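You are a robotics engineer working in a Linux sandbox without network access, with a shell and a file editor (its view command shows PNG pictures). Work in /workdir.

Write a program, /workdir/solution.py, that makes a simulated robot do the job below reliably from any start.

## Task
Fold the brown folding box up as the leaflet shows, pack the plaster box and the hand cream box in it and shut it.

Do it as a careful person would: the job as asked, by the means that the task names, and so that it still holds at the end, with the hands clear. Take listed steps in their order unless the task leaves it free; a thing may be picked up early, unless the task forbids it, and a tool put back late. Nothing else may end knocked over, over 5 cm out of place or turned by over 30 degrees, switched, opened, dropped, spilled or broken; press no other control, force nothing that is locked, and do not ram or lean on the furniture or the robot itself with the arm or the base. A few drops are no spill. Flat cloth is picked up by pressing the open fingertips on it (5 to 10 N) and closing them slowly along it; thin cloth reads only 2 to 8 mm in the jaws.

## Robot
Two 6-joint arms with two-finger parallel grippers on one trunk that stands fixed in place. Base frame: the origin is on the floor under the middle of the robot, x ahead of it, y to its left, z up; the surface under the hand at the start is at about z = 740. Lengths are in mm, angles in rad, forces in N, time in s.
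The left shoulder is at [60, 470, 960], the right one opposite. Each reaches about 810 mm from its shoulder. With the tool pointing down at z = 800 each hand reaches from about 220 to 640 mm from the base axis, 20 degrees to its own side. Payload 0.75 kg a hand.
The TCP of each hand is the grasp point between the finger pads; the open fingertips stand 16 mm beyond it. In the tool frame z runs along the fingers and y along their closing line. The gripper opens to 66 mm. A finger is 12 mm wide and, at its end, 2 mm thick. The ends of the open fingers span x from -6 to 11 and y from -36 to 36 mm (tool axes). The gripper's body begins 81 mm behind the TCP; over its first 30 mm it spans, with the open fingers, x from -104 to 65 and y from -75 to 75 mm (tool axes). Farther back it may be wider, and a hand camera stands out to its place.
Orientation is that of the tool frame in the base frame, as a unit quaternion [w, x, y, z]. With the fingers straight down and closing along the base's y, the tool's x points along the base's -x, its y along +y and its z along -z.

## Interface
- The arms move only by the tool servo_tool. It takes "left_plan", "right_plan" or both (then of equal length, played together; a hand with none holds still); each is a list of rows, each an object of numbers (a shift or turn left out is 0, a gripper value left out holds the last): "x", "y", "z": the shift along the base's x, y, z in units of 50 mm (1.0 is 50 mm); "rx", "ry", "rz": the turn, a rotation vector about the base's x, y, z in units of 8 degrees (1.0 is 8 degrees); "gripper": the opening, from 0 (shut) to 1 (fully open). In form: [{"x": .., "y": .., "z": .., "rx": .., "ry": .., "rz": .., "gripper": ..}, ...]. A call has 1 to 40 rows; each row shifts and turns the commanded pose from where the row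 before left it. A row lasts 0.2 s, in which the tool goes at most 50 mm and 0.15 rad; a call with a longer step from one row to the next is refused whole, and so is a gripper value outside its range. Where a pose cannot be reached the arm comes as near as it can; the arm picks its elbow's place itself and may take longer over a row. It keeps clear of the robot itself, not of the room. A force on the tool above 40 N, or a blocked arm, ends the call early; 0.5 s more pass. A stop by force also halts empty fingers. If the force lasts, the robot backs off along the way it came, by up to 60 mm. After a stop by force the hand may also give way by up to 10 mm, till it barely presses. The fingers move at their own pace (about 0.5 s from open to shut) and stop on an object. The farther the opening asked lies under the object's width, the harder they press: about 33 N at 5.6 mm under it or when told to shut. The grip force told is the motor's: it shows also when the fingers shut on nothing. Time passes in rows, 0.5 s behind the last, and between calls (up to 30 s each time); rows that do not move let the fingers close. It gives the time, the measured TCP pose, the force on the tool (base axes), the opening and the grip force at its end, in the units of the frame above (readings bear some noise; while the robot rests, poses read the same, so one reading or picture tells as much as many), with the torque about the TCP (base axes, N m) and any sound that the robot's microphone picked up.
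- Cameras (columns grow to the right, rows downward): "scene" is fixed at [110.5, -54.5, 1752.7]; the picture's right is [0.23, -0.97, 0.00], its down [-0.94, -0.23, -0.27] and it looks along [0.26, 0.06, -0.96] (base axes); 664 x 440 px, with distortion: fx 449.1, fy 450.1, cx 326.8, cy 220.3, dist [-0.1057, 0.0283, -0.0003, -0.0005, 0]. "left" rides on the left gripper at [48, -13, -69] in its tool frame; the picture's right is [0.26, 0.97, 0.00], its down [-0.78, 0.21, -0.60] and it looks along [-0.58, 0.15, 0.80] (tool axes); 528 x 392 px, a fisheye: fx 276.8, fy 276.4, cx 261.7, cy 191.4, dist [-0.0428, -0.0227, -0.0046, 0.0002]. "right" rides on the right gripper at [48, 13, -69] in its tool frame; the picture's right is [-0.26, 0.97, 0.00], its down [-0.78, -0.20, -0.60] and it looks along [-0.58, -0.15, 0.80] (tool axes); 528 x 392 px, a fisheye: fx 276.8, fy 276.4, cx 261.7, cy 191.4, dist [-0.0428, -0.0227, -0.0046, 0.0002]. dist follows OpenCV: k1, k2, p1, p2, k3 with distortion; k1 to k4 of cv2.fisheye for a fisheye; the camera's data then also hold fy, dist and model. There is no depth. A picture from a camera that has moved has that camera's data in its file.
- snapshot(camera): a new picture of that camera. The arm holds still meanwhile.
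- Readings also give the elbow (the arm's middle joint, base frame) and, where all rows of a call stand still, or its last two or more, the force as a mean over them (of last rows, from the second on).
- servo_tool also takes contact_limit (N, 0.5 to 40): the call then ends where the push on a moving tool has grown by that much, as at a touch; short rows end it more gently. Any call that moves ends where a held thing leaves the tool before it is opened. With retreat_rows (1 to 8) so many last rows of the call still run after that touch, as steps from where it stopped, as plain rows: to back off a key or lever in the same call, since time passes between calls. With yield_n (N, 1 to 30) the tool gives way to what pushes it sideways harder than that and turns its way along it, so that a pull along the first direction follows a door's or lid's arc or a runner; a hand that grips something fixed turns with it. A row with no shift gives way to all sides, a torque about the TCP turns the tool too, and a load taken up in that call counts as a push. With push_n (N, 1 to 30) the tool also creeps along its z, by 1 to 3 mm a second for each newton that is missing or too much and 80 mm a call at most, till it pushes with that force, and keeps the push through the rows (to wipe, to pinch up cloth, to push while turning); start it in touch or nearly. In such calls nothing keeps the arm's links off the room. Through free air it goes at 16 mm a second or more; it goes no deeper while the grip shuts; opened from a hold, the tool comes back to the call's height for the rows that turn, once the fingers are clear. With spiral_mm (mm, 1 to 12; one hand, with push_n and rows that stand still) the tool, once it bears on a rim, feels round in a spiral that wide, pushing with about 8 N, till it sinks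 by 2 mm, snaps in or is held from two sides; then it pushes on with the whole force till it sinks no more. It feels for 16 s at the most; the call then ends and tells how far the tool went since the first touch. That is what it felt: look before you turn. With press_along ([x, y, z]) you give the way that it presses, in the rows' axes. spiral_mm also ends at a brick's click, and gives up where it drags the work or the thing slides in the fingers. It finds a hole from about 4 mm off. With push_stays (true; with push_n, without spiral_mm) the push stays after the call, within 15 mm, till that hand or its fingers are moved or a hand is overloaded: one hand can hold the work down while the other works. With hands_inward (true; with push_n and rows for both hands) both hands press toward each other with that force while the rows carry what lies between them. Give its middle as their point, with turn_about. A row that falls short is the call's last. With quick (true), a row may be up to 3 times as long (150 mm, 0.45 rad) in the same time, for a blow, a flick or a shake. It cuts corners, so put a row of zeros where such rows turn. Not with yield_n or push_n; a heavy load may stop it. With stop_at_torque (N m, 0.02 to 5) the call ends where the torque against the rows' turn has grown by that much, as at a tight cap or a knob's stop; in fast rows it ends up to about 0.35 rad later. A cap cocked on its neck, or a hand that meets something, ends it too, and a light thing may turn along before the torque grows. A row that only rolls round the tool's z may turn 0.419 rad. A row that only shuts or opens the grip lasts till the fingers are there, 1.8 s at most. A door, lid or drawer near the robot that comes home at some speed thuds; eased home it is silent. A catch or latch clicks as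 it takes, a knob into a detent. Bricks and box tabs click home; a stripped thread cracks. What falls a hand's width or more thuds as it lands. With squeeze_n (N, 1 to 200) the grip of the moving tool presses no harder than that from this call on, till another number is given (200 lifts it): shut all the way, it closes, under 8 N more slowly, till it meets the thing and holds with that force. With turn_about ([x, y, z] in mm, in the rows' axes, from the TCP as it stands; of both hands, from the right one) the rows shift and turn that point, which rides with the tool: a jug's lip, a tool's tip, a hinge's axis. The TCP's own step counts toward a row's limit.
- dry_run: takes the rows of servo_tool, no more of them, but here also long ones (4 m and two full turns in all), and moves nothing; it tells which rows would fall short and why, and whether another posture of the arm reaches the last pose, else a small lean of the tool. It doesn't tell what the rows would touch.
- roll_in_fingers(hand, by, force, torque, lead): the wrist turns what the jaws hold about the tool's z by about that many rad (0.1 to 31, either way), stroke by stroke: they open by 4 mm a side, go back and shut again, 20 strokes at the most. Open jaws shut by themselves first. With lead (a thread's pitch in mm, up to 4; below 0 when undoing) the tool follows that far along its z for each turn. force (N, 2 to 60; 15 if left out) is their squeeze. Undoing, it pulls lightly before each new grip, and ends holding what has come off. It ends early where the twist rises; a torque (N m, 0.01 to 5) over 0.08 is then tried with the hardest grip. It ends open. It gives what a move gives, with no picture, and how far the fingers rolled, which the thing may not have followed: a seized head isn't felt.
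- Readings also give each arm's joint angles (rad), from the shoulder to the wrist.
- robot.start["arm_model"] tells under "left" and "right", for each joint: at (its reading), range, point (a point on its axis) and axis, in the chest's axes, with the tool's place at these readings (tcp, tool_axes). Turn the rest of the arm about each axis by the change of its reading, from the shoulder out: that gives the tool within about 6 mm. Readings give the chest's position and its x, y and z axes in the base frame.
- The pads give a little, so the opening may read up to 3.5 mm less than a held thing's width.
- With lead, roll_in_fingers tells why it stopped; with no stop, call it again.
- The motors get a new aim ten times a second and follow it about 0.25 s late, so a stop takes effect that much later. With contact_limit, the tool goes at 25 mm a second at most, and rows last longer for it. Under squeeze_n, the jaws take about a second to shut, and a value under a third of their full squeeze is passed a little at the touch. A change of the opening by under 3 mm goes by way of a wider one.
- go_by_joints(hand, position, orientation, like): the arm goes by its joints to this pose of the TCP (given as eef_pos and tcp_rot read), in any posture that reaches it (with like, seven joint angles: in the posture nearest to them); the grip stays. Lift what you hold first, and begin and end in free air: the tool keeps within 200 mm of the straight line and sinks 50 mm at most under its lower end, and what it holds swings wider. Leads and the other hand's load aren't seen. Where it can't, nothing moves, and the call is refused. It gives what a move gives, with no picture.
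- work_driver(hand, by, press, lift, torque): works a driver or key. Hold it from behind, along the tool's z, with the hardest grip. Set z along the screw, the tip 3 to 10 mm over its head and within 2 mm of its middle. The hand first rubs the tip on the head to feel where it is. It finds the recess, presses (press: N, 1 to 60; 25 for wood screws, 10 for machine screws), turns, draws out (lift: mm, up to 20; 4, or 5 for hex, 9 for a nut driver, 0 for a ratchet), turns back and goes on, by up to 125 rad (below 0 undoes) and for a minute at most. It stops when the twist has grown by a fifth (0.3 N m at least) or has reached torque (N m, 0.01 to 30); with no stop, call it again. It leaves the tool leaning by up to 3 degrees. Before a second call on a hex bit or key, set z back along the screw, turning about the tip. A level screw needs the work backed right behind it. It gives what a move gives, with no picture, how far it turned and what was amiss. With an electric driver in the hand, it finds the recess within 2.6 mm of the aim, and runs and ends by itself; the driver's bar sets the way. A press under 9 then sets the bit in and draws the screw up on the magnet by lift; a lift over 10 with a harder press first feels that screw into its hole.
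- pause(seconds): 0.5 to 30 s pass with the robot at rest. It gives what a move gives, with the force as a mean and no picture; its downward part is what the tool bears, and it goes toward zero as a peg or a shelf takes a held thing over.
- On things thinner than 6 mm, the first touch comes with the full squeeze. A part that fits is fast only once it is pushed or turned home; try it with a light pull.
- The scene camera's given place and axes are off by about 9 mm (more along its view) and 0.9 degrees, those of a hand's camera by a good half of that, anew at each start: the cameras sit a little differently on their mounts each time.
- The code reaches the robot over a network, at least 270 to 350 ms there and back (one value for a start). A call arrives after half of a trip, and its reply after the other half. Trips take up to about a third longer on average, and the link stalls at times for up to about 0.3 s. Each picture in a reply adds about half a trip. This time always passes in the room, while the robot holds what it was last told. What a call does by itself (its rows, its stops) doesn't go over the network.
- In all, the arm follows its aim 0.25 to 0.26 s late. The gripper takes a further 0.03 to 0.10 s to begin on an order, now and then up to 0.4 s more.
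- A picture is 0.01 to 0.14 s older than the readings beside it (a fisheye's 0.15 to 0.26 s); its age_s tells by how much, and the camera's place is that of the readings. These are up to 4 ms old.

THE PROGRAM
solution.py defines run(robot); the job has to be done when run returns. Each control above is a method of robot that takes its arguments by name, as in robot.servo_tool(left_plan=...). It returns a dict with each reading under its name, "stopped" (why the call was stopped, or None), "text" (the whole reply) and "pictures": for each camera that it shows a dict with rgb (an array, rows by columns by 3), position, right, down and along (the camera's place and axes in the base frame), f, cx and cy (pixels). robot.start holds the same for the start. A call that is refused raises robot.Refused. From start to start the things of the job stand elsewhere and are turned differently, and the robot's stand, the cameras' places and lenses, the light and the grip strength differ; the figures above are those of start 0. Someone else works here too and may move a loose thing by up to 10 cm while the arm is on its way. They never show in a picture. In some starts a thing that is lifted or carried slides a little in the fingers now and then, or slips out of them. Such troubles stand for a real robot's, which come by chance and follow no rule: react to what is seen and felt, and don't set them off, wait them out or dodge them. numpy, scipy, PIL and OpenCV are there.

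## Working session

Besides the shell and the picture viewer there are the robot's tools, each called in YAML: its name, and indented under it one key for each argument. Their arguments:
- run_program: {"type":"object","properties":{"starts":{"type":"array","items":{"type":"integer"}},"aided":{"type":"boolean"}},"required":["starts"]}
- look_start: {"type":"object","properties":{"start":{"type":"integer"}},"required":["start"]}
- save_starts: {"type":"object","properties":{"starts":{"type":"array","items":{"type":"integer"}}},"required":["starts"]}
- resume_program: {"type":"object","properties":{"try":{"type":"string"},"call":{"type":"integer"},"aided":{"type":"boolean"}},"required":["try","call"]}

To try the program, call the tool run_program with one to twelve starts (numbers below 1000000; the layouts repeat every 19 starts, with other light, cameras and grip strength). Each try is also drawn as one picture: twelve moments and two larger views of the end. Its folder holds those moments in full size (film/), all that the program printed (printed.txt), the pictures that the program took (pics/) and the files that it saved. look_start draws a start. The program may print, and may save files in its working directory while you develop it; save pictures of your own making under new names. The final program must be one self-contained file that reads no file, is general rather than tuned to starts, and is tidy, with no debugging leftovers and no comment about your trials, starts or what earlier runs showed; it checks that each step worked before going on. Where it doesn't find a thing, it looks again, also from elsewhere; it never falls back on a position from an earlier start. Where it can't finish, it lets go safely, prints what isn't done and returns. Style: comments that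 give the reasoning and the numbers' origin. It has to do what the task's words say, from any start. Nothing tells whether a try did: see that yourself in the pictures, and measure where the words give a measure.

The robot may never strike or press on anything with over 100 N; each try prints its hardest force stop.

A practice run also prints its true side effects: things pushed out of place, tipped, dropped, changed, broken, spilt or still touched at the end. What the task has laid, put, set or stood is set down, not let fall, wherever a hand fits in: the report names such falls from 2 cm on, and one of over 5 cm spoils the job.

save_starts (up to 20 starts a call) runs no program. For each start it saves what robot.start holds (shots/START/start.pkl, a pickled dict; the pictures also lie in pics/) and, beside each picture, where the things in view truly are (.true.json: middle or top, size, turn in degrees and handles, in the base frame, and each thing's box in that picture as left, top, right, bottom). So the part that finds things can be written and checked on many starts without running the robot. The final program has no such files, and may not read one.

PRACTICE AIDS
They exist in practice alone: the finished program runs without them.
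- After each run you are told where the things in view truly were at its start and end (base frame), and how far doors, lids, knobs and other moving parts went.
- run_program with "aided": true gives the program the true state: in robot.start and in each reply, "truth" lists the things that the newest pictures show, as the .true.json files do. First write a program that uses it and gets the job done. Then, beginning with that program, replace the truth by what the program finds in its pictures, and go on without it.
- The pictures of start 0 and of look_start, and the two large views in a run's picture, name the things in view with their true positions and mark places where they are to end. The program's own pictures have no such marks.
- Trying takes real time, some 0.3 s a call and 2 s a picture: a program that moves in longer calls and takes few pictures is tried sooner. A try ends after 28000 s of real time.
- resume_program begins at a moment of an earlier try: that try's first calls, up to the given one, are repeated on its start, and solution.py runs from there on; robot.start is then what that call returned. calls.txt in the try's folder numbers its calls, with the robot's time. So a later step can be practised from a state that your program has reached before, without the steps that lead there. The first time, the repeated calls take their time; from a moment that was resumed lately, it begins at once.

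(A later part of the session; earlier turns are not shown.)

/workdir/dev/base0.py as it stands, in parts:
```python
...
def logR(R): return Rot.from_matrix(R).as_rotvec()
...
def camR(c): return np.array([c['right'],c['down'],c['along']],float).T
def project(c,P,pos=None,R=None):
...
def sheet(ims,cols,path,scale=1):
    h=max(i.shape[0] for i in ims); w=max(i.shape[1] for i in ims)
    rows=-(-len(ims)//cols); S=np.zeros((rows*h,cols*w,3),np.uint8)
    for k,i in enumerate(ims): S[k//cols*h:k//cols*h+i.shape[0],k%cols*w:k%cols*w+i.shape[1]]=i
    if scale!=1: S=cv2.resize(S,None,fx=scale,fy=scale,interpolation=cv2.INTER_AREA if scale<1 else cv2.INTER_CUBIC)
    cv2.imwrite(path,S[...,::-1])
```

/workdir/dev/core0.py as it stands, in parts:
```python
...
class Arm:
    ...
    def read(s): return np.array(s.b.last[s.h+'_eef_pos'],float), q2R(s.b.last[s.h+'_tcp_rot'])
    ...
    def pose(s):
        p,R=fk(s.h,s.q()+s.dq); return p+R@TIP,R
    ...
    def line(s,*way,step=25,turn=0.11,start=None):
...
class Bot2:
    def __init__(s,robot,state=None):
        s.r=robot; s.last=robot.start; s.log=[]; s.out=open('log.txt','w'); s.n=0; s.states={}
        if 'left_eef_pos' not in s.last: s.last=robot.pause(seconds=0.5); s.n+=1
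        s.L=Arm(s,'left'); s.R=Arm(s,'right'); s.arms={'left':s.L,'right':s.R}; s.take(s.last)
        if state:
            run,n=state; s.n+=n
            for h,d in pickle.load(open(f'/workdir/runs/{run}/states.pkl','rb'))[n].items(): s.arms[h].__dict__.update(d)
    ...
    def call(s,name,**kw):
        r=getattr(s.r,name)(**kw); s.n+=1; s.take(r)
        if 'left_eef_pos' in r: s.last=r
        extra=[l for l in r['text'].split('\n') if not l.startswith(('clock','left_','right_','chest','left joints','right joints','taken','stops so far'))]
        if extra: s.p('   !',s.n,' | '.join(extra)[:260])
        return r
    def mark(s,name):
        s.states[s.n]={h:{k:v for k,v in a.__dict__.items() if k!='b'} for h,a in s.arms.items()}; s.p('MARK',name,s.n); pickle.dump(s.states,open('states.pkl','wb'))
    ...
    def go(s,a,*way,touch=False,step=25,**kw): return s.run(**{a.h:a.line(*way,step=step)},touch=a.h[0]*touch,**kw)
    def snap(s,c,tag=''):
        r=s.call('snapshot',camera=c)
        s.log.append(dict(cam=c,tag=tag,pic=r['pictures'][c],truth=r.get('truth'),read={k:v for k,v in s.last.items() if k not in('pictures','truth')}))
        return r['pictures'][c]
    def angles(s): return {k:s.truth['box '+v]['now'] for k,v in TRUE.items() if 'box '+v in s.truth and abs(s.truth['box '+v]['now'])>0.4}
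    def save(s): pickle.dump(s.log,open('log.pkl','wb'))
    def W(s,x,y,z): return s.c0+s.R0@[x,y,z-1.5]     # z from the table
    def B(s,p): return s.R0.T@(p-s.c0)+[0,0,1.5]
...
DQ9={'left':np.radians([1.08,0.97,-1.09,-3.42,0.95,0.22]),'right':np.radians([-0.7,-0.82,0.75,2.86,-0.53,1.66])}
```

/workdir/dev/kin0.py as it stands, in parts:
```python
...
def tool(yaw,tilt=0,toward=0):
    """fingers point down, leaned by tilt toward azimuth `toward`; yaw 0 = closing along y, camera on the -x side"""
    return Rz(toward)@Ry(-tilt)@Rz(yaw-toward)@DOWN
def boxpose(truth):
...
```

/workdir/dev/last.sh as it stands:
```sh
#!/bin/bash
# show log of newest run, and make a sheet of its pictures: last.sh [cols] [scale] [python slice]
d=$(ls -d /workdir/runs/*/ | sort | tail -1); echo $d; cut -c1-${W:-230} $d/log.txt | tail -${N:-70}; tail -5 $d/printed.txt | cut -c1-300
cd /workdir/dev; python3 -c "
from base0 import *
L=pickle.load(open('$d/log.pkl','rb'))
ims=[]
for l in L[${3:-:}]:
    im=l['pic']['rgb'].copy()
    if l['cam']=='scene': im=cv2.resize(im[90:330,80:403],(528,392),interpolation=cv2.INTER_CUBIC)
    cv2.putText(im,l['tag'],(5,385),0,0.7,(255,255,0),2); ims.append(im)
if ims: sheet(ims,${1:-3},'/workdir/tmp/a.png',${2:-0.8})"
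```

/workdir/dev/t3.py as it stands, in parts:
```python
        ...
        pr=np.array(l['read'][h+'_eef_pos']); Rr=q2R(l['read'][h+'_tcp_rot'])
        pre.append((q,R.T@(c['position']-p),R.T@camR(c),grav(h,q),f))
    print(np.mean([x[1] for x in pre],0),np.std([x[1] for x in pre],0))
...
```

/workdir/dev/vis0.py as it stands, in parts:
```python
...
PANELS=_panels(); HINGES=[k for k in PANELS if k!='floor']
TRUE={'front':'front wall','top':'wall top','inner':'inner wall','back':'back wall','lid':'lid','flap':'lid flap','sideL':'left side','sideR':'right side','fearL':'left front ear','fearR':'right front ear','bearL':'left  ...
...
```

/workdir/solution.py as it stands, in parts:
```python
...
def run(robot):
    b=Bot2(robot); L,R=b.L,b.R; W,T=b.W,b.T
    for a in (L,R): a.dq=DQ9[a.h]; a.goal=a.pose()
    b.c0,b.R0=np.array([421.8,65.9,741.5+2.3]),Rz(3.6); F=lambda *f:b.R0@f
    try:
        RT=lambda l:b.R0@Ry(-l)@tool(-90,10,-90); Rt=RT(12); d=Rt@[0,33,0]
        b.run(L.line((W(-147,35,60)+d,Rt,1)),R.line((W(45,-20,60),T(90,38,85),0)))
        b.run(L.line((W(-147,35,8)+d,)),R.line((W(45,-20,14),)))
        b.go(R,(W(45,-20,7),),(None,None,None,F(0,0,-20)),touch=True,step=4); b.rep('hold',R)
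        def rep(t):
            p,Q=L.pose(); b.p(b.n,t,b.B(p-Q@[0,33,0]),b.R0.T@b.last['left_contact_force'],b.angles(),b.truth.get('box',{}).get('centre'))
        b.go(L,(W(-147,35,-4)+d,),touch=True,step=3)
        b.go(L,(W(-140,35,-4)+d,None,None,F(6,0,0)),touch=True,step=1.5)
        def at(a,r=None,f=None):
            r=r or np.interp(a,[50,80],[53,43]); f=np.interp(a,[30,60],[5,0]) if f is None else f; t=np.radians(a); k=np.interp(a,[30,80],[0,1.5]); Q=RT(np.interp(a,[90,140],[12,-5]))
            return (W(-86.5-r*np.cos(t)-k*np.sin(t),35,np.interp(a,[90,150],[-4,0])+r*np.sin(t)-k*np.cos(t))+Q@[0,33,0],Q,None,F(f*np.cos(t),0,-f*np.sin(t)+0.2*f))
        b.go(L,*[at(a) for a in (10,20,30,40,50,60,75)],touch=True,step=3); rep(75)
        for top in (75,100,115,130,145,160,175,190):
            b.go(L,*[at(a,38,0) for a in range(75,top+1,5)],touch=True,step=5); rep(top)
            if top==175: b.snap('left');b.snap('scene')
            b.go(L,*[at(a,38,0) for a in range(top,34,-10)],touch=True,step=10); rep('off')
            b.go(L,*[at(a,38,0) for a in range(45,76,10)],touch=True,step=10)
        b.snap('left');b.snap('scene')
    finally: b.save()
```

run_program:
  starts: [9]
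  aided: true

```text
start 9: the program ran to its end; ended at 87 s after 34 calls; force stops 0; side effects: order box is still touched; picture: runs/013_start9/film.png
truly, at the start (base frame, mm): brown folding box middle [422.0, 66.0, 741.0], turned 4.0 degrees; plaster box middle [495.0, -320.0, 751.0], turned -171.0 degrees; brown folding box inside top [422.0, 68.0, 743.0], turned 4.0 degrees; hand cream box middle [576.0, -211.0, 753.0], turned 147.0 degrees; brown folding box inner wall middle [432.0, -96.0, 741.0], turned to -0.0 degrees (shut 90.0, open 0.0); brown folding box left side middle [309.0, 59.0, 741.0], turned to -0.0 degrees (shut 90.0, open 0.0); brown folding box left back ear middle [302.0, 161.0, 741.0], turned to 0.0 degrees (shut 90.0, open 0.0); brown folding box wall top middle [430.0, -67.0, 741.0], turned to -0.0 degrees (shut 90.0, open 0.0); brown folding box back wall middle [415.0, 169.0, 741.0], turned to -0.0 degrees (shut 90.0, open 0.0); brown folding box left front ear middle [316.0, -44.0, 741.0], turned to -0.0 degrees (shut 90.0, open 0.0); brown folding box front wall middle [428.0, -37.0, 741.0], turned to -0.0 degrees (shut 90.0, open 0.0); brown folding box left lid wing middle [307.0, 263.0, 741.0], turned to 0.0 degrees (shut 90.0, open 0.0); yellow-taped parcel middle [388.0, -435.0, 761.0], turned -93.0 degrees; brown folding box lid middle [409.0, 267.0, 741.0], turned to 0.0 degrees (shut 90.0, open 0.0); brown folding box right side middle [535.0, 73.0, 741.0], turned to -0.0 degrees (shut 90.0, open 0.0); brown folding box right back ear middle [528.0, 175.0, 741.0], turned to 0.0 degrees (shut 90.0, open 0.0)
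truly, at the end (base frame, mm): brown folding box middle [423.0, 63.0, 741.0], turned 3.0 degrees; plaster box middle [495.0, -320.0, 751.0], turned -171.0 degrees; brown folding box inside top [423.0, 65.0, 743.0], turned 3.0 degrees; hand cream box middle [576.0, -211.0, 753.0], turned 147.0 degrees; brown folding box left side middle [337.0, 58.0, 768.0], turned to 92.0 degrees (shut 90.0, open 0.0); brown folding box left back ear middle [313.0, 153.0, 769.0], turned to -38.7 degrees (shut 90.0, open 0.0); brown folding box right side middle [536.0, 70.0, 742.0], turned to 0.1 degrees (shut 90.0, open 0.0); brown folding box front wall middle [429.0, -40.0, 741.0], turned to 0.0 degrees (shut 90.0, open 0.0); brown folding box right front ear middle [542.0, -33.0, 742.0], turned to 0.0 degrees (shut 90.0, open 0.0); brown folding box back wall middle [417.0, 166.0, 742.0], turned to 0.1 degrees (shut 90.0, open 0.0); brown folding box wall top middle [431.0, -70.0, 742.0], turned to -0.0 degrees (shut 90.0, open 0.0); brown folding box inner wall middle [432.0, -99.0, 742.0], turned to -0.0 degrees (shut 90.0, open 0.0); brown folding box left front ear middle [325.0, -39.0, 769.0], turned to -38.7 degrees (shut 90.0, open 0.0); brown folding box right back ear middle [529.0, 172.0, 742.0], turned to 0.1 degrees (shut 90.0, open 0.0); brown folding box left lid wing middle [308.0, 261.0, 742.0], turned to -0.0 degrees (shut 90.0, open 0.0); brown folding box lid middle [411.0, 264.0, 742.0], turned to -0.1 degrees (shut 90.0, open 0.0)
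truly, parts that move: brown folding box inner wall turns from 90 (shut) to 0 (open) degrees: -0 at the start, -0 to -0 on the way, -0 at the end; brown folding box left side turns from 90 (shut) to 0 (open) degrees: -0 at the start, -0 to 161.2 on the way, 92 at the end; brown folding box left back ear turns from 90 (shut) to 0 (open) degrees: 0 at the start, -77.9 to 0 on the way, -38.7 at the end; brown folding box wall top turns from 90 (shut) to 0 (open) degrees: -0 at the start, -0 to -0 on the way, -0 at the end; brown folding box back wall turns from 90 (shut) to 0 (open) degrees: -0 at the start, -0 to 0.1 on the way, 0.1 at the end; brown folding box left front ear turns from 90 (shut) to 0 (open) degrees: -0 at the start, -77.9 to -0 on the way, -38.7 at the end; brown folding box front wall turns from 90 (shut) to 0 (open) degrees: -0 at the start, -0 to -0 on the way, 0 at the end; brown folding box left lid wing turns from 90 (shut) to 0 (open) degrees: 0 at the start, 0 to 0 on the way, -0 at the end
```

```bash
cd /workdir; dev/last.sh 2
```

```text
/workdir/runs/013_start9/
3 hold r goal [ 45. -20.   7.] at [ 45.  -20.2   8.6] F [ 9.2  9.3 24.9] {} (array([ 0.2,  0.1, -1.3]), 4.0, 0)
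6 75 [-105.1   32.5   34.6] [-6.3  1.2  1.3] {'sideL': 67.5} [422.0, 66.0, 741.0]
7 75 [-102.7   33.1   29. ] [-6.1  2.1  1.2] {'sideL': 67.7} [422.0, 66.0, 741.0]
8 off [-119.1   34.2   16.1] [-0.4 -0.8  1.2] {'sideL': 45.7} [422.0, 66.0, 741.0]
10 100 [-87.8  34.1  30.4] [-6.6  4.3  3. ] {'sideL': 90.4} [422.0, 66.0, 741.0]
11 off [-116.2   35.1   17.2] [ 0.2 -0.8  0.6] {'sideL': 49.4} [422.0, 65.0, 741.0]
13 115 [-77.4  34.5  28.9] [-6.9  4.1  2. ] {'sideL': 109.8} [422.0, 65.0, 741.0]
14 off [-116.9   35.6   16.5] [ 0.8 -0.7  1. ] {'sideL': 55.9} [422.0, 65.0, 741.0]
16 130 [-69.4  34.1  25.1] [-6.5  3.5  3.2] {'sideL': 125.9} [422.0, 65.0, 741.0]
17 off [-115.4   34.8   19. ] [ 0.4 -0.   1.3] {'sideL': 64.9} [422.0, 65.0, 741.0]
19 145 [-64.2  33.9  21.4] [-9.5  7.4  7.5] {'sideL': 136.9, 'fearL': -3.5, 'bearL': -3.5} [422.0, 65.0, 741.0]
20 off [-117.5   35.1   17.5] [0.9 0.  1.2] {'sideL': 72.9, 'fearL': -0.9, 'bearL': -0.9} [422.0, 65.0, 741.0]
22 160 [-60.8  31.8  19.3] [-15.   11.9  16.1] {'sideL': 142.9, 'fearL': -15.9, 'bearL': -15.9} [422.0, 64.0, 741.0]
23 off [-116.1   35.5   19.1] [ 0.3 -0.2  0.5] {'sideL': 79.1, 'fearL': -6.6, 'bearL': -6.5} [422.0, 64.0, 741.0]
25 175 [-58.6  30.3  17.2] [-16.1  14.7  24.2] {'sideL': 148.2, 'fearL': -30.1, 'bearL': -30.1} [422.0, 64.0, 741.0]
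28 off [-117.9   35.2   17. ] [ 0.9 -0.1  1.6] {'sideL': 87.5, 'fearL': -31.3, 'bearL': -31.3} [422.0, 64.0, 741.0]
30 190 [-54.3  31.3  10.6] [-9.6 12.7 29.6] {'sideL': 161.2, 'fearL': -77.9, 'bearL': -77.9} [423.0, 63.0, 741.0]
31 off [-115.6   35.3   20.9] [ 0.2 -0.8  1.5] {'sideL': 92.0, 'fearL': -38.7, 'bearL': -38.7} [423.0, 63.0, 741.0]
```

```bash
cd /workdir; python3 - <<'E'
s=open('solution.py').read()
i=s.index("        for top in (75"); j=s.index("        b.snap('left');b.snap('scene')\n    finally")
s=s[:i]+'''        for top,wait in ((125,0),(125,0),(125,0),(125,3),(125,10),(125,30),(140,0),(140,30)):
            b.go(L,*[at(a,38,0) for a in range(75,top+1,5)],touch=True,step=5); rep(top)
            if wait: b.call('pause',seconds=wait); rep(f'wait{wait}')
            b.go(L,*[at(a,38,0) for a in range(top,34,-10)],touch=True,step=10); rep('off')
            b.go(L,*[at(a,38,0) for a in range(45,76,10)],touch=True,step=10)
'''+s[j:]
open('solution.py','w').write(s)
E
```

```text
(no output)
```

run_program:
  starts: [9]
  aided: true

```text
start 9: the program ran to its end; ended at 158 s after 36 calls; force stops 0; side effects: order box is still touched; picture: runs/014_start9/film.png
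truly, at the start (base frame, mm): brown folding box middle [422.0, 66.0, 741.0], turned 4.0 degrees; plaster box middle [495.0, -320.0, 751.0], turned -171.0 degrees; brown folding box inside top [422.0, 68.0, 743.0], turned 4.0 degrees; hand cream box middle [576.0, -211.0, 753.0], turned 147.0 degrees; brown folding box inner wall middle [432.0, -96.0, 741.0], turned to -0.0 degrees (shut 90.0, open 0.0); brown folding box left side middle [309.0, 59.0, 741.0], turned to -0.0 degrees (shut 90.0, open 0.0); brown folding box left back ear middle [302.0, 161.0, 741.0], turned to 0.0 degrees (shut 90.0, open 0.0); brown folding box wall top middle [430.0, -67.0, 741.0], turned to -0.0 degrees (shut 90.0, open 0.0); brown folding box back wall middle [415.0, 169.0, 741.0], turned to -0.0 degrees (shut 90.0, open 0.0); brown folding box left front ear middle [316.0, -44.0, 741.0], turned to -0.0 degrees (shut 90.0, open 0.0); brown folding box front wall middle [428.0, -37.0, 741.0], turned to -0.0 degrees (shut 90.0, open 0.0); brown folding box left lid wing middle [307.0, 263.0, 741.0], turned to 0.0 degrees (shut 90.0, open 0.0); yellow-taped parcel middle [388.0, -435.0, 761.0], turned -93.0 degrees; brown folding box lid middle [409.0, 267.0, 741.0], turned to 0.0 degrees (shut 90.0, open 0.0); brown folding box right side middle [535.0, 73.0, 741.0], turned to -0.0 degrees (shut 90.0, open 0.0); brown folding box right back ear middle [528.0, 175.0, 741.0], turned to 0.0 degrees (shut 90.0, open 0.0)
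truly, at the end (base frame, mm): brown folding box middle [422.0, 64.0, 741.0], turned 3.0 degrees; plaster box middle [495.0, -320.0, 751.0], turned -171.0 degrees; brown folding box inside top [422.0, 66.0, 743.0], turned 3.0 degrees; hand cream box middle [576.0, -211.0, 753.0], turned 147.0 degrees; brown folding box left side middle [331.0, 59.0, 768.0], turned to 80.9 degrees (shut 90.0, open 0.0); brown folding box left back ear middle [325.0, 161.0, 768.0], turned to -1.1 degrees (shut 90.0, open 0.0); brown folding box right side middle [535.0, 71.0, 742.0], turned to 0.1 degrees (shut 90.0, open 0.0); brown folding box front wall middle [428.0, -39.0, 741.0], turned to 0.0 degrees (shut 90.0, open 0.0); brown folding box right front ear middle [541.0, -32.0, 742.0], turned to 0.0 degrees (shut 90.0, open 0.0); brown folding box back wall middle [416.0, 167.0, 741.0], turned to 0.1 degrees (shut 90.0, open 0.0); brown folding box wall top middle [429.0, -69.0, 742.0], turned to -0.0 degrees (shut 90.0, open 0.0); brown folding box inner wall middle [431.0, -98.0, 742.0], turned to -0.0 degrees (shut 90.0, open 0.0); brown folding box left front ear middle [337.0, -44.0, 768.0], turned to -1.1 degrees (shut 90.0, open 0.0); brown folding box right back ear middle [529.0, 173.0, 742.0], turned to 0.1 degrees (shut 90.0, open 0.0); brown folding box left lid wing middle [308.0, 262.0, 742.0], turned to -0.0 degrees (shut 90.0, open 0.0); brown folding box lid middle [410.0, 265.0, 742.0], turned to -0.1 degrees (shut 90.0, open 0.0)
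truly, parts that move: brown folding box inner wall turns from 90 (shut) to 0 (open) degrees: -0 at the start, -0 to -0 on the way, -0 at the end; brown folding box left side turns from 90 (shut) to 0 (open) degrees: -0 at the start, -0 to 136 on the way, 80.9 at the end; brown folding box left back ear turns from 90 (shut) to 0 (open) degrees: 0 at the start, -3 to 0 on the way, -1.1 at the end; brown folding box wall top turns from 90 (shut) to 0 (open) degrees: -0 at the start, -0 to -0 on the way, -0 at the end; brown folding box back wall turns from 90 (shut) to 0 (open) degrees: -0 at the start, -0 to 0.1 on the way, 0.1 at the end; brown folding box left front ear turns from 90 (shut) to 0 (open) degrees: -0 at the start, -3 to -0 on the way, -1.1 at the end; brown folding box front wall turns from 90 (shut) to 0 (open) degrees: -0 at the start, -0 to -0 on the way, 0 at the end; brown folding box left lid wing turns from 90 (shut) to 0 (open) degrees: 0 at the start, 0 to 0 on the way, -0 at the end
```

```bash
cd /workdir; dev/last.sh 2
```

```text
/workdir/runs/014_start9/
3 hold r goal [ 45. -20.   7.] at [ 45.  -20.2   8.6] F [ 9.2  9.3 24.9] {} (array([ 0.2,  0.1, -1.3]), 4.0, 0)
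6 75 [-105.1   32.5   34.6] [-6.3  1.2  1.3] {'sideL': 67.5} [422.0, 66.0, 741.0]
7 125 [-71.9  32.6  27. ] [-6.8  3.3  2.6] {'sideL': 119.7} [422.0, 66.0, 741.0]
8 off [-116.9   34.6   16.5] [ 0.6 -0.2  1.3] {'sideL': 61.1} [422.0, 66.0, 741.0]
10 125 [-71.4  33.7  26.9] [-5.7  4.3  3.5] {'sideL': 121.1} [422.0, 65.0, 741.0]
11 off [-117.3   34.4   15.9] [ 0.9 -0.6  2.3] {'sideL': 65.0} [422.0, 65.0, 741.0]
13 125 [-71.8  34.2  27. ] [-6.4  3.3  2.2] {'sideL': 120.7} [422.0, 65.0, 741.0]
14 off [-117.5   35.2   16.7] [ 0.4 -1.3  0.9] {'sideL': 66.8} [422.0, 65.0, 741.0]
16 125 [-72.  34.  27.] [-6.1  2.4  2.3] {'sideL': 120.5} [422.0, 65.0, 741.0]
17 wait3 [-71.2  33.6  26.6] [-5.3  4.   1.9] {'sideL': 122.2} [422.0, 65.0, 741.0]
18 off [-117.6   34.6   16.6] [0. 0. 1.] {'sideL': 70.5} [422.0, 65.0, 741.0]
20 125 [-71.5  34.1  27.5] [-6.1  4.7  2.1] {'sideL': 120.9} [422.0, 65.0, 741.0]
21 wait10 [-70.7  34.   26.9] [-4.   2.3  1.2] {'sideL': 122.6} [422.0, 65.0, 741.0]
22 off [-118.6   35.    16.4] [0.7 0.3 1.6] {'sideL': 71.0} [422.0, 65.0, 741.0]
24 125 [-71.6  33.8  27.6] [-4.3  3.8  2.7] {'sideL': 120.7} [422.0, 65.0, 741.0]
25 wait30 [-69.7  33.6  26.7] [-3.3  1.6  2.5] {'sideL': 124.2} [422.0, 64.0, 741.0]
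26 off [-118.3   34.7   15.9] [0.6 0.9 0.6] {'sideL': 72.7} [422.0, 64.0, 741.0]
28 140 [-64.9  33.2  23. ] [-5.9  4.9  3.8] {'sideL': 134.3} [422.0, 64.0, 741.0]
29 off [-116.    35.7   20.3] [0.1 0.1 2.1] {'sideL': 75.8, 'fearL': -1.3, 'bearL': -1.2} [422.0, 64.0, 741.0]
31 140 [-64.6  33.4  23.6] [-4.   4.4  3.6] {'sideL': 134.5, 'fearL': -1.2, 'bearL': -1.2} [422.0, 64.0, 741.0]
32 wait30 [-63.7  33.   22.8] [-4.   2.3  5.2] {'sideL': 136.0, 'fearL': -3.0, 'bearL': -3.0} [422.0, 64.0, 741.0]
33 off [-116.7   35.3   20.5] [ 1.  -0.2  1.3] {'sideL': 80.9, 'fearL': -1.1, 'bearL': -1.1} [422.0, 64.0, 741.0]
```

```bash
cd /workdir
cat > dev/lay.py <<'E'
from vis0 import *
ims=[]
for k in range(19):
    T={}
    for c in ('left','right','scene'):
        for t in json.load(open(f'/workdir/shots/{k}/pics/000_{c}.true.json'))['things']: T[t['name'].replace('brown folding ','')]=t
    im=np.full((200,400,3),255,np.uint8); px=lambda P:np.int32(np.c_[(620-P[:,1])/3,(720-P[:,0])/3])
    c0,R0=boxpose(T)
    for cc,RR,col in ((np.array([375,10,0]),np.eye(3),(0,200,0)),(c0,R0,(150,90,30))):
        for n,p in PANELS.items(): cv2.polylines(im,[px(np.array(p[3])@RR[:2,:2].T+cc[:2])],True,col,1)
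    s=f'{k} box {c0[:2].round()} {np.degrees(logR(R0)[2]):.0f}'
    for n,t in T.items():
        if not n.startswith('box') and 'size' in t:
            P=(np.array([[1,1],[1,-1],[-1,-1],[-1,1]])*t['size'][:2]/2)@Rz(t['yaw'])[:2,:2].T+t['centre'][:2]
            cv2.fillPoly(im,[px(P)],(0,0,255) if 'plas' in n else (255,0,150) if 'cream' in n else (200,200,0)); s+=f' | {n[:7]} {t["centre"][:2]} {t["yaw"]}'
    cv2.putText(im,str(k),(5,20),0,.7,(0,0,0),2); cv2.rectangle(im,(0,0),(399,199),(0,0,0)); ims.append(im); print(s)
sheet(ims,4,'/workdir/tmp/a.png')
E
cd dev; python3 lay.py
```

```text
0 box [420.  70.] 11 | plaster [569.0, -234.0] 138.0 | hand cr [347.0, -199.0] -101.0 | yellow- [338.0, -435.0] -93.0
1 box [395. 141.] -1 | plaster [509.0, -233.0] -142.0 | hand cr [315.0, -154.0] -117.0 | green-t [338.0, -757.0] -89.0 | red-tap [338.0, -664.0] -88.0 | purple- [338.0, -571.0] -91.0 | orange- [338.0, -478.0] -87.0 | route b [515.0, -570.0] -90.0
2 box [440.  -8.] 12 | plaster [527.0, -322.0] 170.0 | hand cr [338.0, -326.0] 142.0
3 box [420. 142.] -2 | plaster [514.0, -264.0] -161.0 | hand cr [370.0, -257.0] 52.0 | yellow- [338.0, -385.0] -93.0 | orange- [338.0, -478.0] -87.0
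4 box [434. 161.] 12 | plaster [495.0, -186.0] 42.0 | hand cr [325.0, -140.0] -122.0 | yellow- [338.0, -335.0] -93.0
5 box [391. 131.] 18 | plaster [535.0, -159.0] 93.0 | hand cr [371.0, -178.0] 66.0 | yellow- [338.0, -335.0] -93.0
6 box [412.  75.] 28 | plaster [567.0, -120.0] -144.0 | hand cr [478.0, -262.0] 107.0 | yellow- [338.0, -385.0] -93.0
7 box [423.  -5.] -16 | plaster [566.0, -283.0] -97.0 | hand cr [392.0, -302.0] 133.0 | yellow- [338.0, -435.0] -93.0 | orange- [338.0, -528.0] -87.0 | purple- [338.0, -621.0] -91.0
8 box [420. 134.] -33 | plaster [509.0, -188.0] -29.0 | hand cr [346.0, -104.0] 2.0
9 box [422.  66.] 4 | plaster [495.0, -320.0] -171.0 | hand cr [576.0, -211.0] 147.0 | yellow- [388.0, -435.0] -93.0
10 box [427. 254.] -21 | plaster [455.0, -29.0] 104.0 | hand cr [352.0, -82.0] 105.0 | yellow- [338.0, -235.0] -93.0 | orange- [338.0, -328.0] -87.0
11 box [403. 169.] 10 | plaster [488.0, -129.0] 141.0 | hand cr [372.0, -137.0] -65.0
12 box [425. 147.] 23 | plaster [501.0, -161.0] 13.0 | hand cr [357.0, -140.0] 13.0 | yellow- [338.0, -335.0] -93.0 | orange- [338.0, -428.0] -87.0
13 box [463. 143.] 22 | plaster [507.0, -172.0] -128.0 | hand cr [383.0, -90.0] 152.0 | yellow- [338.0, -335.0] -93.0 | orange- [338.0, -428.0] -87.0
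14 box [420.  69.] -14 | plaster [548.0, -192.0] 93.0 | hand cr [367.0, -225.0] -145.0 | yellow- [388.0, -335.0] -93.0 | orange- [388.0, -428.0] -87.0
15 box [434.  48.] -10 | plaster [288.0, -292.0] 76.0 | hand cr [613.0, -180.0] 54.0 | yellow- [338.0, -435.0] -93.0
16 box [362.  34.] 5 | plaster [445.0, -274.0] 85.0 | hand cr [326.0, -396.0] -168.0 | yellow- [338.0, -485.0] -93.0 | orange- [338.0, -578.0] -87.0
17 box [354.  75.] -8 | plaster [633.0, -130.0] 8.0 | hand cr [405.0, -208.0] 169.0
18 box [392.  78.] 32 | plaster [474.0, -170.0] 173.0 | hand cr [366.0, -270.0] 68.0
```

View /workdir/tmp/a.png

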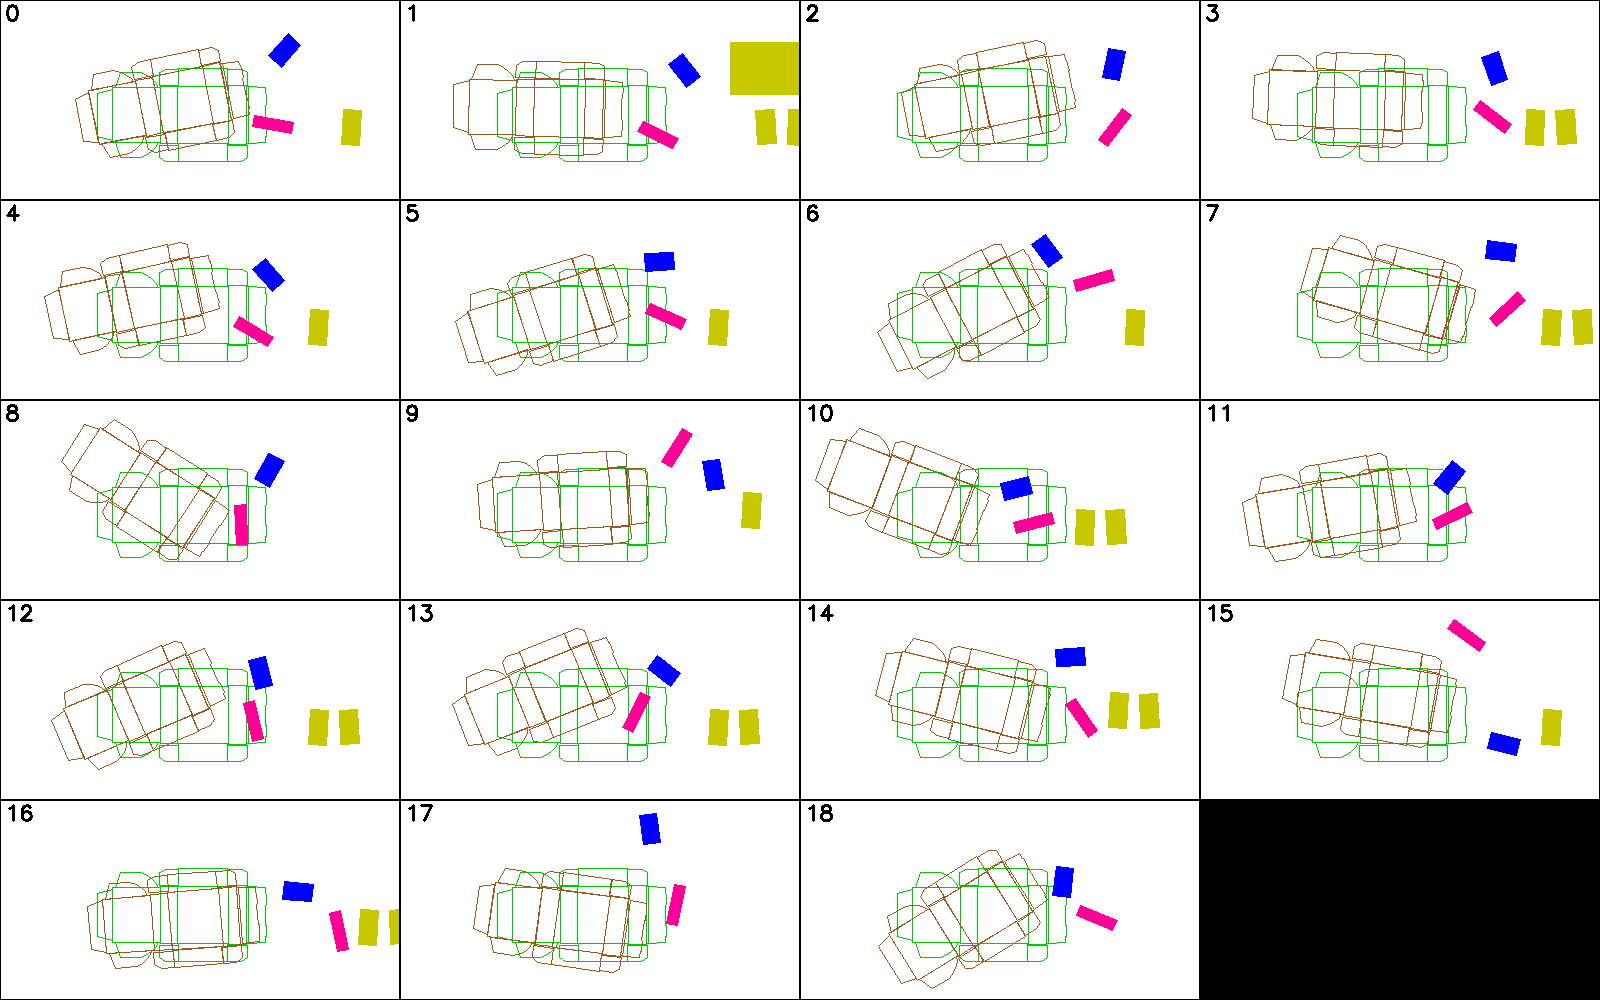

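```bash
cd /workdir; cp solution.py dev/exp_side.py; cat > solution.py <<'E'
import sys; sys.path.insert(0,'/workdir/dev')
from core0 import *
def run(robot):
    b=Bot2(robot); L,R=b.L,b.R
    for a in (L,R): a.dq=DQ9[a.h]; a.goal=a.pose()
    try:
        b.run(L.line(([380,110,1000],tool(-90,73,-90),1)),R.line(([380,-60,930],tool(0),1)))
        for yaw,g in ((0,1),(90,1),(90,0),(180,1),(-90,1)):
            b.go(R,(None,tool(yaw),g),(None,),(None,)); b.snap('left',f'{yaw}'); b.log[-1]['pose']=(L.pose(),R.pose())
        b.go(L,([380,30,960],))
        for yaw,g in ((0,1),(90,1),(90,0)):
            b.go(R,(None,tool(yaw),g),(None,),(None,)); b.snap('left',f'{yaw}'); b.log[-1]['pose']=(L.pose(),R.pose())
    finally: b.save()
E
```

```text
(no output)
```

run_program:
  starts: [9]
  aided: true

```text
start 9: the program ran to its end; ended at 44 s after 19 calls; force stops 0; side effects: none; picture: runs/015_start9/film.png
truly, at the start (base frame, mm): brown folding box middle [422.0, 66.0, 741.0], turned 4.0 degrees; plaster box middle [495.0, -320.0, 751.0], turned -171.0 degrees; brown folding box inside top [422.0, 68.0, 743.0], turned 4.0 degrees; hand cream box middle [576.0, -211.0, 753.0], turned 147.0 degrees; brown folding box inner wall middle [432.0, -96.0, 741.0], turned to -0.0 degrees (shut 90.0, open 0.0); brown folding box left side middle [309.0, 59.0, 741.0], turned to -0.0 degrees (shut 90.0, open 0.0); brown folding box left back ear middle [302.0, 161.0, 741.0], turned to 0.0 degrees (shut 90.0, open 0.0); brown folding box wall top middle [430.0, -67.0, 741.0], turned to -0.0 degrees (shut 90.0, open 0.0); brown folding box back wall middle [415.0, 169.0, 741.0], turned to -0.0 degrees (shut 90.0, open 0.0); brown folding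 box left front ear middle [316.0, -44.0, 741.0], turned to -0.0 degrees (shut 90.0, open 0.0); brown folding box front wall middle [428.0, -37.0, 741.0], turned to -0.0 degrees (shut 90.0, open 0.0); brown folding box left lid wing middle [307.0, 263.0, 741.0], turned to 0.0 degrees (shut 90.0, open 0.0); yellow-taped parcel middle [388.0, -435.0, 761.0], turned -93.0 degrees; brown folding box lid middle [409.0, 267.0, 741.0], turned to 0.0 degrees (shut 90.0, open 0.0); brown folding box right side middle [535.0, 73.0, 741.0], turned to -0.0 degrees (shut 90.0, open 0.0); brown folding box right back ear middle [528.0, 175.0, 741.0], turned to 0.0 degrees (shut 90.0, open 0.0)
truly, at the end (base frame, mm): brown folding box middle [422.0, 66.0, 741.0], turned 4.0 degrees; plaster box middle [495.0, -320.0, 751.0], turned -171.0 degrees; hand cream box middle [576.0, -211.0, 753.0], turned 147.0 degrees; brown folding box wall top middle [430.0, -67.0, 741.0], turned to -0.0 degrees (shut 90.0, open 0.0); brown folding box front wall middle [428.0, -37.0, 741.0], turned to -0.0 degrees (shut 90.0, open 0.0); brown folding box inner wall middle [432.0, -96.0, 741.0], turned to -0.0 degrees (shut 90.0, open 0.0); brown folding box left front ear middle [316.0, -44.0, 741.0], turned to -0.0 degrees (shut 90.0, open 0.0); brown folding box left side middle [309.0, 59.0, 741.0], turned to -0.0 degrees (shut 90.0, open 0.0); brown folding box back wall middle [415.0, 169.0, 741.0], turned to -0.0 degrees (shut 90.0, open 0.0); brown folding box right front ear middle [541.0, -29.0, 741.0], turned to -0.0 degrees (shut 90.0, open 0.0); brown folding box left back ear middle [302.0, 161.0, 741.0], turned to 0.0 degrees (shut 90.0, open 0.0); brown folding box right side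 middle [535.0, 73.0, 741.0], turned to -0.0 degrees (shut 90.0, open 0.0); brown folding box right back ear middle [528.0, 175.0, 741.0], turned to 0.0 degrees (shut 90.0, open 0.0); brown folding box lid middle [409.0, 267.0, 741.0], turned to 0.0 degrees (shut 90.0, open 0.0); brown folding box left lid wing middle [307.0, 263.0, 741.0], turned to 0.0 degrees (shut 90.0, open 0.0); brown folding box right lid wing middle [511.0, 277.0, 741.0], turned to 0.0 degrees (shut 90.0, open 0.0)
truly, parts that move: brown folding box inner wall turns from 90 (shut) to 0 (open) degrees: -0 at the start, -0 to -0 on the way, -0 at the end; brown folding box left side turns from 90 (shut) to 0 (open) degrees: -0 at the start, -0 to -0 on the way, -0 at the end; brown folding box left back ear turns from 90 (shut) to 0 (open) degrees: 0 at the start, 0 to 0 on the way, 0 at the end; brown folding box wall top turns from 90 (shut) to 0 (open) degrees: -0 at the start, -0 to -0 on the way, -0 at the end; brown folding box back wall turns from 90 (shut) to 0 (open) degrees: -0 at the start, -0 to -0 on the way, -0 at the end; brown folding box left front ear turns from 90 (shut) to 0 (open) degrees: -0 at the start, -0 to -0 on the way, -0 at the end; brown folding box front wall turns from 90 (shut) to 0 (open) degrees: -0 at the start, -0 to -0 on the way, -0 at the end; brown folding box left lid wing turns from 90 (shut) to 0 (open) degrees: 0 at the start, 0 to 0 on the way, 0 at the end
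```

```bash
cd /workdir; dev/last.sh 4 0.7
```

```text
/workdir/runs/015_start9/
```

View /workdir/tmp/a.png

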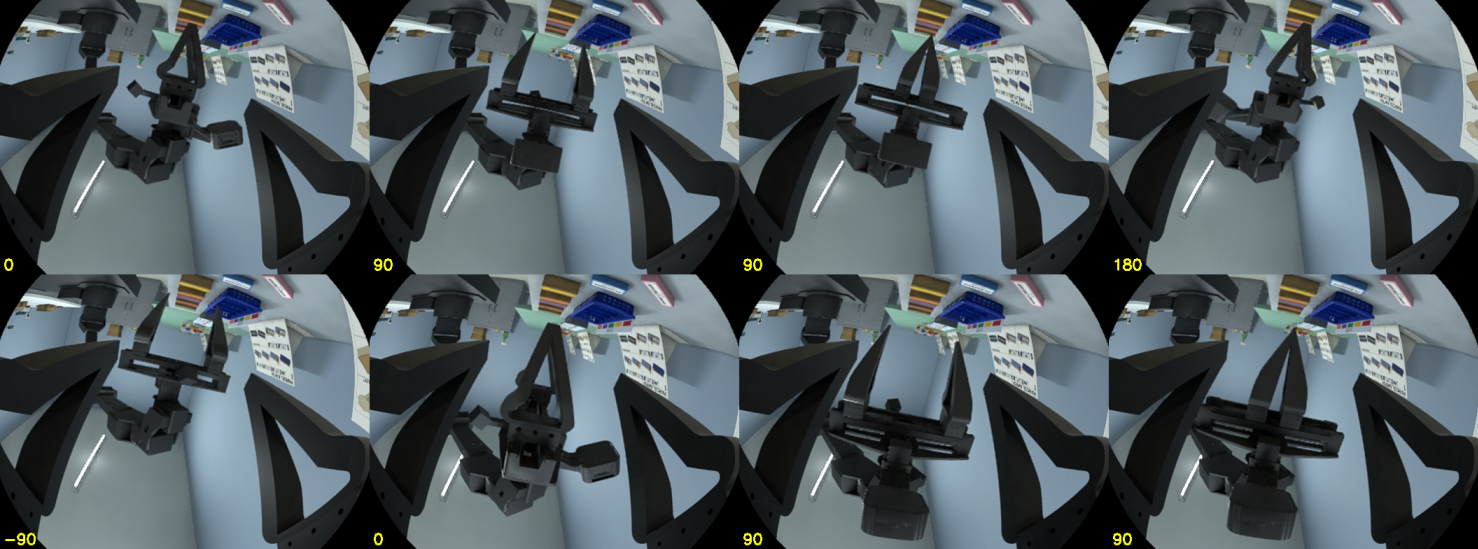

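```bash
cd /workdir/dev; cat > t7.py <<'E'
from core0 import *
L=pickle.load(open('/workdir/runs/015_start9/log.pkl','rb')); ims=[]
for i,ax,off in ((0,0,0),(5,0,35),(4,1,0),(7,1,0)):
    l=L[i]; c=l['pic']; (pl,Rl),(pr,Rr)=l['pose']; p0=np.array(l['read']['left_eef_pos']); R0=q2R(l['read']['left_tcp_rot'])
    pos=pl-Rl@TIP+Rl@R0.T@(c['position']-p0); Rc=Rl@R0.T@camR(c)
    S=3; u,v=np.meshgrid(np.arange(-120*S,100*S)/S,np.arange(-170*S,15*S)/S)
    P=np.zeros(u.shape+(3,)); P[...,ax]=u; P[...,2]=v; P[...,1-ax]=off
    g=project(c,P@Rr.T+pr,pos,Rc).astype(np.float32); im=cv2.remap(c['rgb'],g[...,0],g[...,1],cv2.INTER_CUBIC); im=(255*(im/255.)**.5).astype(np.uint8); o=im.copy()
    for a in range(-160,101,20):
        cv2.line(o,((a+120)*S,0),((a+120)*S,999),(255,255,0)); cv2.line(o,(0,(a+170)*S),(999,(a+170)*S),(255,255,0))
    im=cv2.addWeighted(im,.7,o,.3,0)
    for a in range(-160,101,20): cv2.putText(im,str(a),((a+120)*S,550),0,.4,(255,0,0)); cv2.putText(im,str(a),(0,(a+170)*S),0,.4,(255,0,0))
    ims.append(im)
sheet(ims,2,'/workdir/tmp/a.png')
E
python3 t7.py
```

```text
(no output)
```

View /workdir/tmp/a.png

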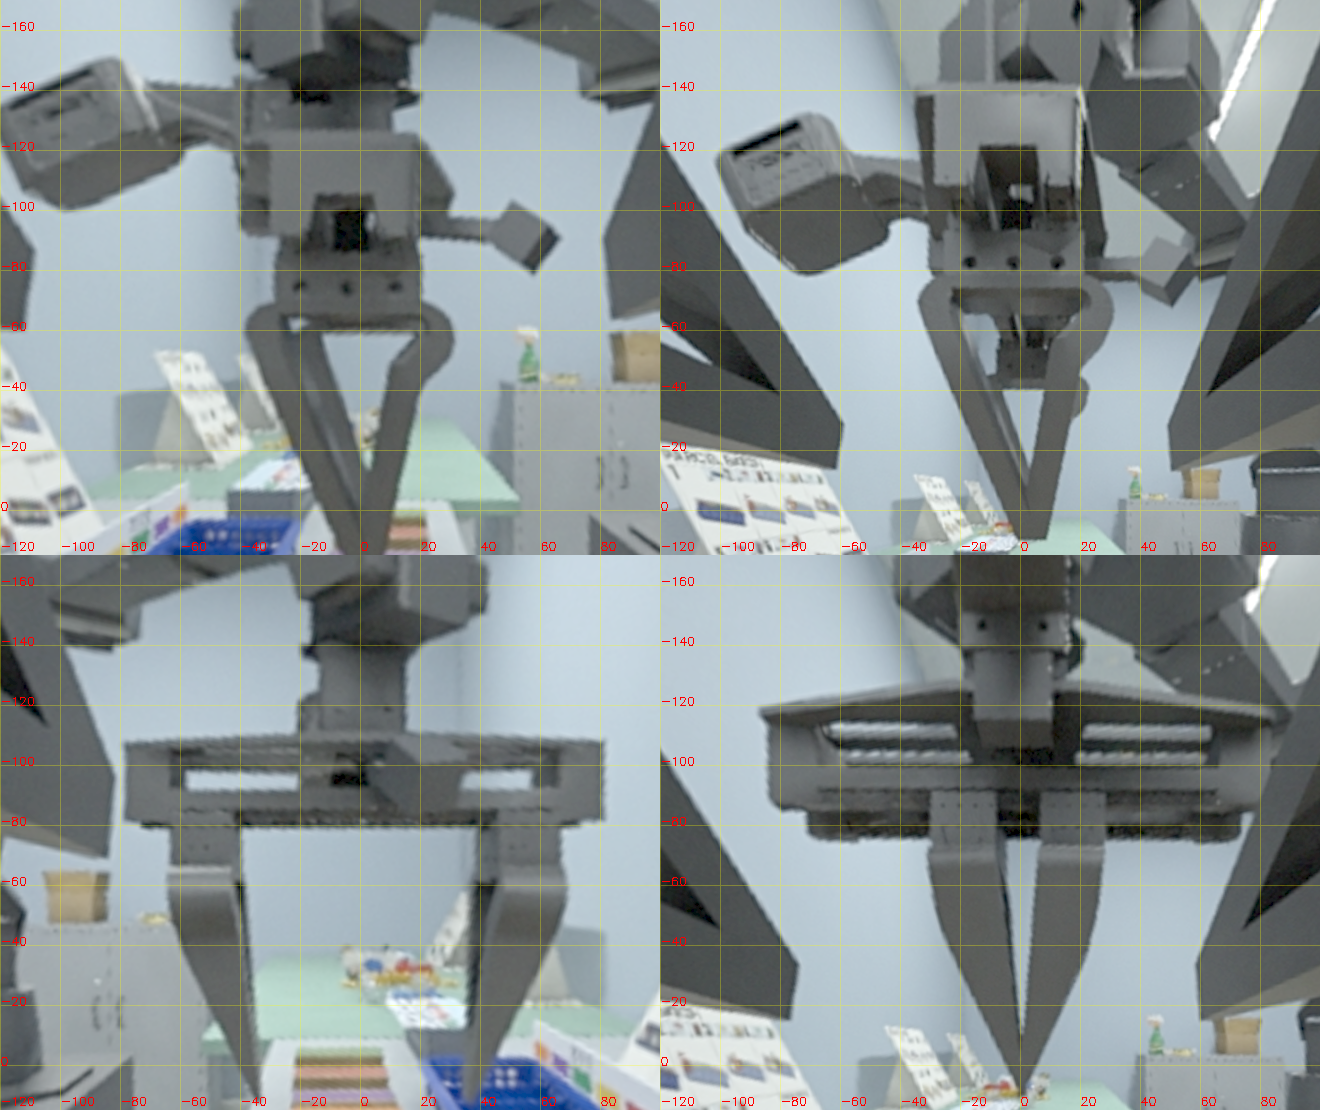

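```bash
cd /workdir
cat > dev/steps0.py <<'E'
from core0 import *
S=lambda a:np.sin(np.radians(a)); C=lambda a:np.cos(np.radians(a))
class Job(Bot2):
    def __init__(s,robot,state=None):
        super().__init__(robot,state)
        if not state:
            for a in (s.L,s.R): a.dq=DQ9[a.h]; a.goal=a.pose()
        s.known={}
    def look(s,*cams,tag=''):
        T={}
        for c in cams or ('scene',): s.snap(c,tag); T.update(s.truth)
        s.truth=T; s.c0,s.R0=boxpose(T); s.c0[2]+=2.3; s.known.update({k:T['box '+v]['now'] for k,v in TRUE.items() if 'box '+v in T})
        s.p(s.n,'LOOK',tag,s.c0[:2],round(np.degrees(logR(s.R0)[2]),1),{k:round(v) for k,v in s.angles().items()})
    def wp(s,p,Q,out=None,g=1,f=(0,0,0)):
        side=0 if out is None else np.sign(np.dot(out,Q[:,1])); R=s.R0@Q; s.off=np.array([3,side*33*g,0])
        return s.W(*p)-R@s.off,R,g,s.R0@f
    def face(s,a,lean=15): return tool(90,lean,-90) if a is s.L else tool(-90,lean,90)
    def show(s,a,tag,*names):
        p,R=a.pose(); A=s.angles(); bx=s.truth.get('box')
        s.p(s.n,tag,s.B(p+R@s.off),'F',(s.R0.T@s.last[a.h+'_contact_force']).round(),'w',s.last[a.h+'_width'],[A.get(k) for k in names],s.B(bx['centre'])[:2].round() if bx else '',bx['yaw'] if bx else '')
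    def up(s,a,z=90): p=a.goal[0].copy(); p[2]=TABLE+z; s.go(a,(None,None,None,0),(p,))
    def hold(s,a,x,y,g=1,lean=15,f=20):
        Q=s.face(a,lean); s.go(a,s.wp((x,y,90),Q,g=g),s.wp((x,y,14),Q,g=g))
        s.go(a,s.wp((x,y,4),Q,g=g),s.wp((x,y,4),Q,g=g,f=(0,0,-f)),touch=True,step=5); s.show(a,'hold')
    def slide(s,c=(380,20)):
        a=s.L; Q=s.face(a,10); s.hold(a,0,50,lean=10,f=7); c0,y0=s.c0.copy(),np.degrees(logR(s.R0)[2]); way=[]
        d=np.r_[c-c0[:2],0]; 
        for t in np.linspace(0,1,6): s.c0=c0+d*t; s.R0=Rz(y0*(1-t)); way.append(s.wp((0,50,4),Q,f=(0,0,-7)+3*d/np.linalg.norm(d)))
        s.go(a,*way,touch=True,step=8); s.show(a,'slid'); s.up(a)
    def side(s,k,Y=28):
        a=s.L; name='side'+'LR'[k>0]; Q=lambda l:Ry(k*l)@s.face(a,15); out=(k,0,0)
        def at(t,r,fr=0,ft=0,fz=0,l=15,dz=0): return s.wp((k*(86.5+r*C(t)),Y,1.3+r*S(t)+dz),Q(l),out,f=(-k*(fr*C(t)+ft*S(t)),0,-fr*S(t)+ft*C(t)+fz))
        s.go(a,at(0,59,dz=80),at(0,59,dz=10))
        s.go(a,at(0,59),at(0,59,fz=-3),at(0,53,8,fz=-3),touch=True,step=3); s.show(a,'push',name)
        s.go(a,*[at(t,53,6.5,t/30) for t in (0,10,20,30,40,40,40,40,40)],touch=True,step=3); s.show(a,'lift',name)
        s.go(a,at(35,62),at(0,62,dz=4),step=10); s.show(a,'rest',name)
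        r=s.angles().get(name,0); d=53*S(r)-5
        if r<8: raise RuntimeError('no lift')
        def under(t):
            e=np.array([53*C(t)+1.5*S(t)-d*S(19),53*S(t)-1.5*C(t)-d*C(19)]); return at(np.degrees(np.arctan2(e[1],e[0])),np.hypot(*e),np.interp(t,[30,60],[3,0]),t/35)
        s.go(a,*[under(t) for t in np.linspace(r,71,6)],touch=True,step=4); s.show(a,'under',name)
        s.go(a,*[at(t,40,0,3.3,l=np.interp(t,[90,131],[15,5])) for t in (80,90,100,110,120,131)],touch=True,step=4); s.show(a,'over',name)
        s.call('pause',seconds=8); s.show(a,'held',name)
        s.go(a,at(100,45,l=5),at(90,90,l=5),step=10); s.show(a,'off',name)
    def ear(s,k,e):
        a=s.L if e>0 else s.R; sn='side'+'LR'[k>0]; name='fb'[e>0]+'ear'+'LR'[k>0]; Q=s.face(a,12); z=30; x0=86.5+z*C(s.known[sn])/S(s.known[sn])
        def at(t,r=36,dz=0,g=1): return s.wp((k*(x0-r*S(t)),e*(73.2+r*C(t)),z+dz),Q,(-k,0,0),g)
        s.go(a,at(-40,48,50),at(-40,48))
        for t in (0,30,60,90,120):
            s.go(a,at(t-15),at(t),step=6); s.show(a,t,sn,name)
        s.go(a,at(135,g=.6),at(150,g=.35),at(168,g=.16),step=4); s.show(a,'pinch',sn,name)
        s.call('pause',seconds=8); s.show(a,'held',sn,name)
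        s.go(a,at(150,g=.5),at(130,dz=25,g=1),at(130,dz=55),step=8); s.show(a,'off',sn,name)
E
cat > solution.py <<'E'
import sys; sys.path.insert(0,'/workdir/dev')
from steps0 import *
def run(robot):
    b=Job(robot); L,R=b.L,b.R
    try:
        b.look(); b.slide(); b.look(); b.hold(R,0,-28,.7); b.look('scene','left'); b.mark('sides')
        b.side(-1); b.look('scene','left'); b.side(1); b.look('scene','left'); b.mark('ears')
        b.ear(-1,1); b.ear(1,1); b.look('scene','left')
    finally: b.save()
E
```

```text
(no output)
```

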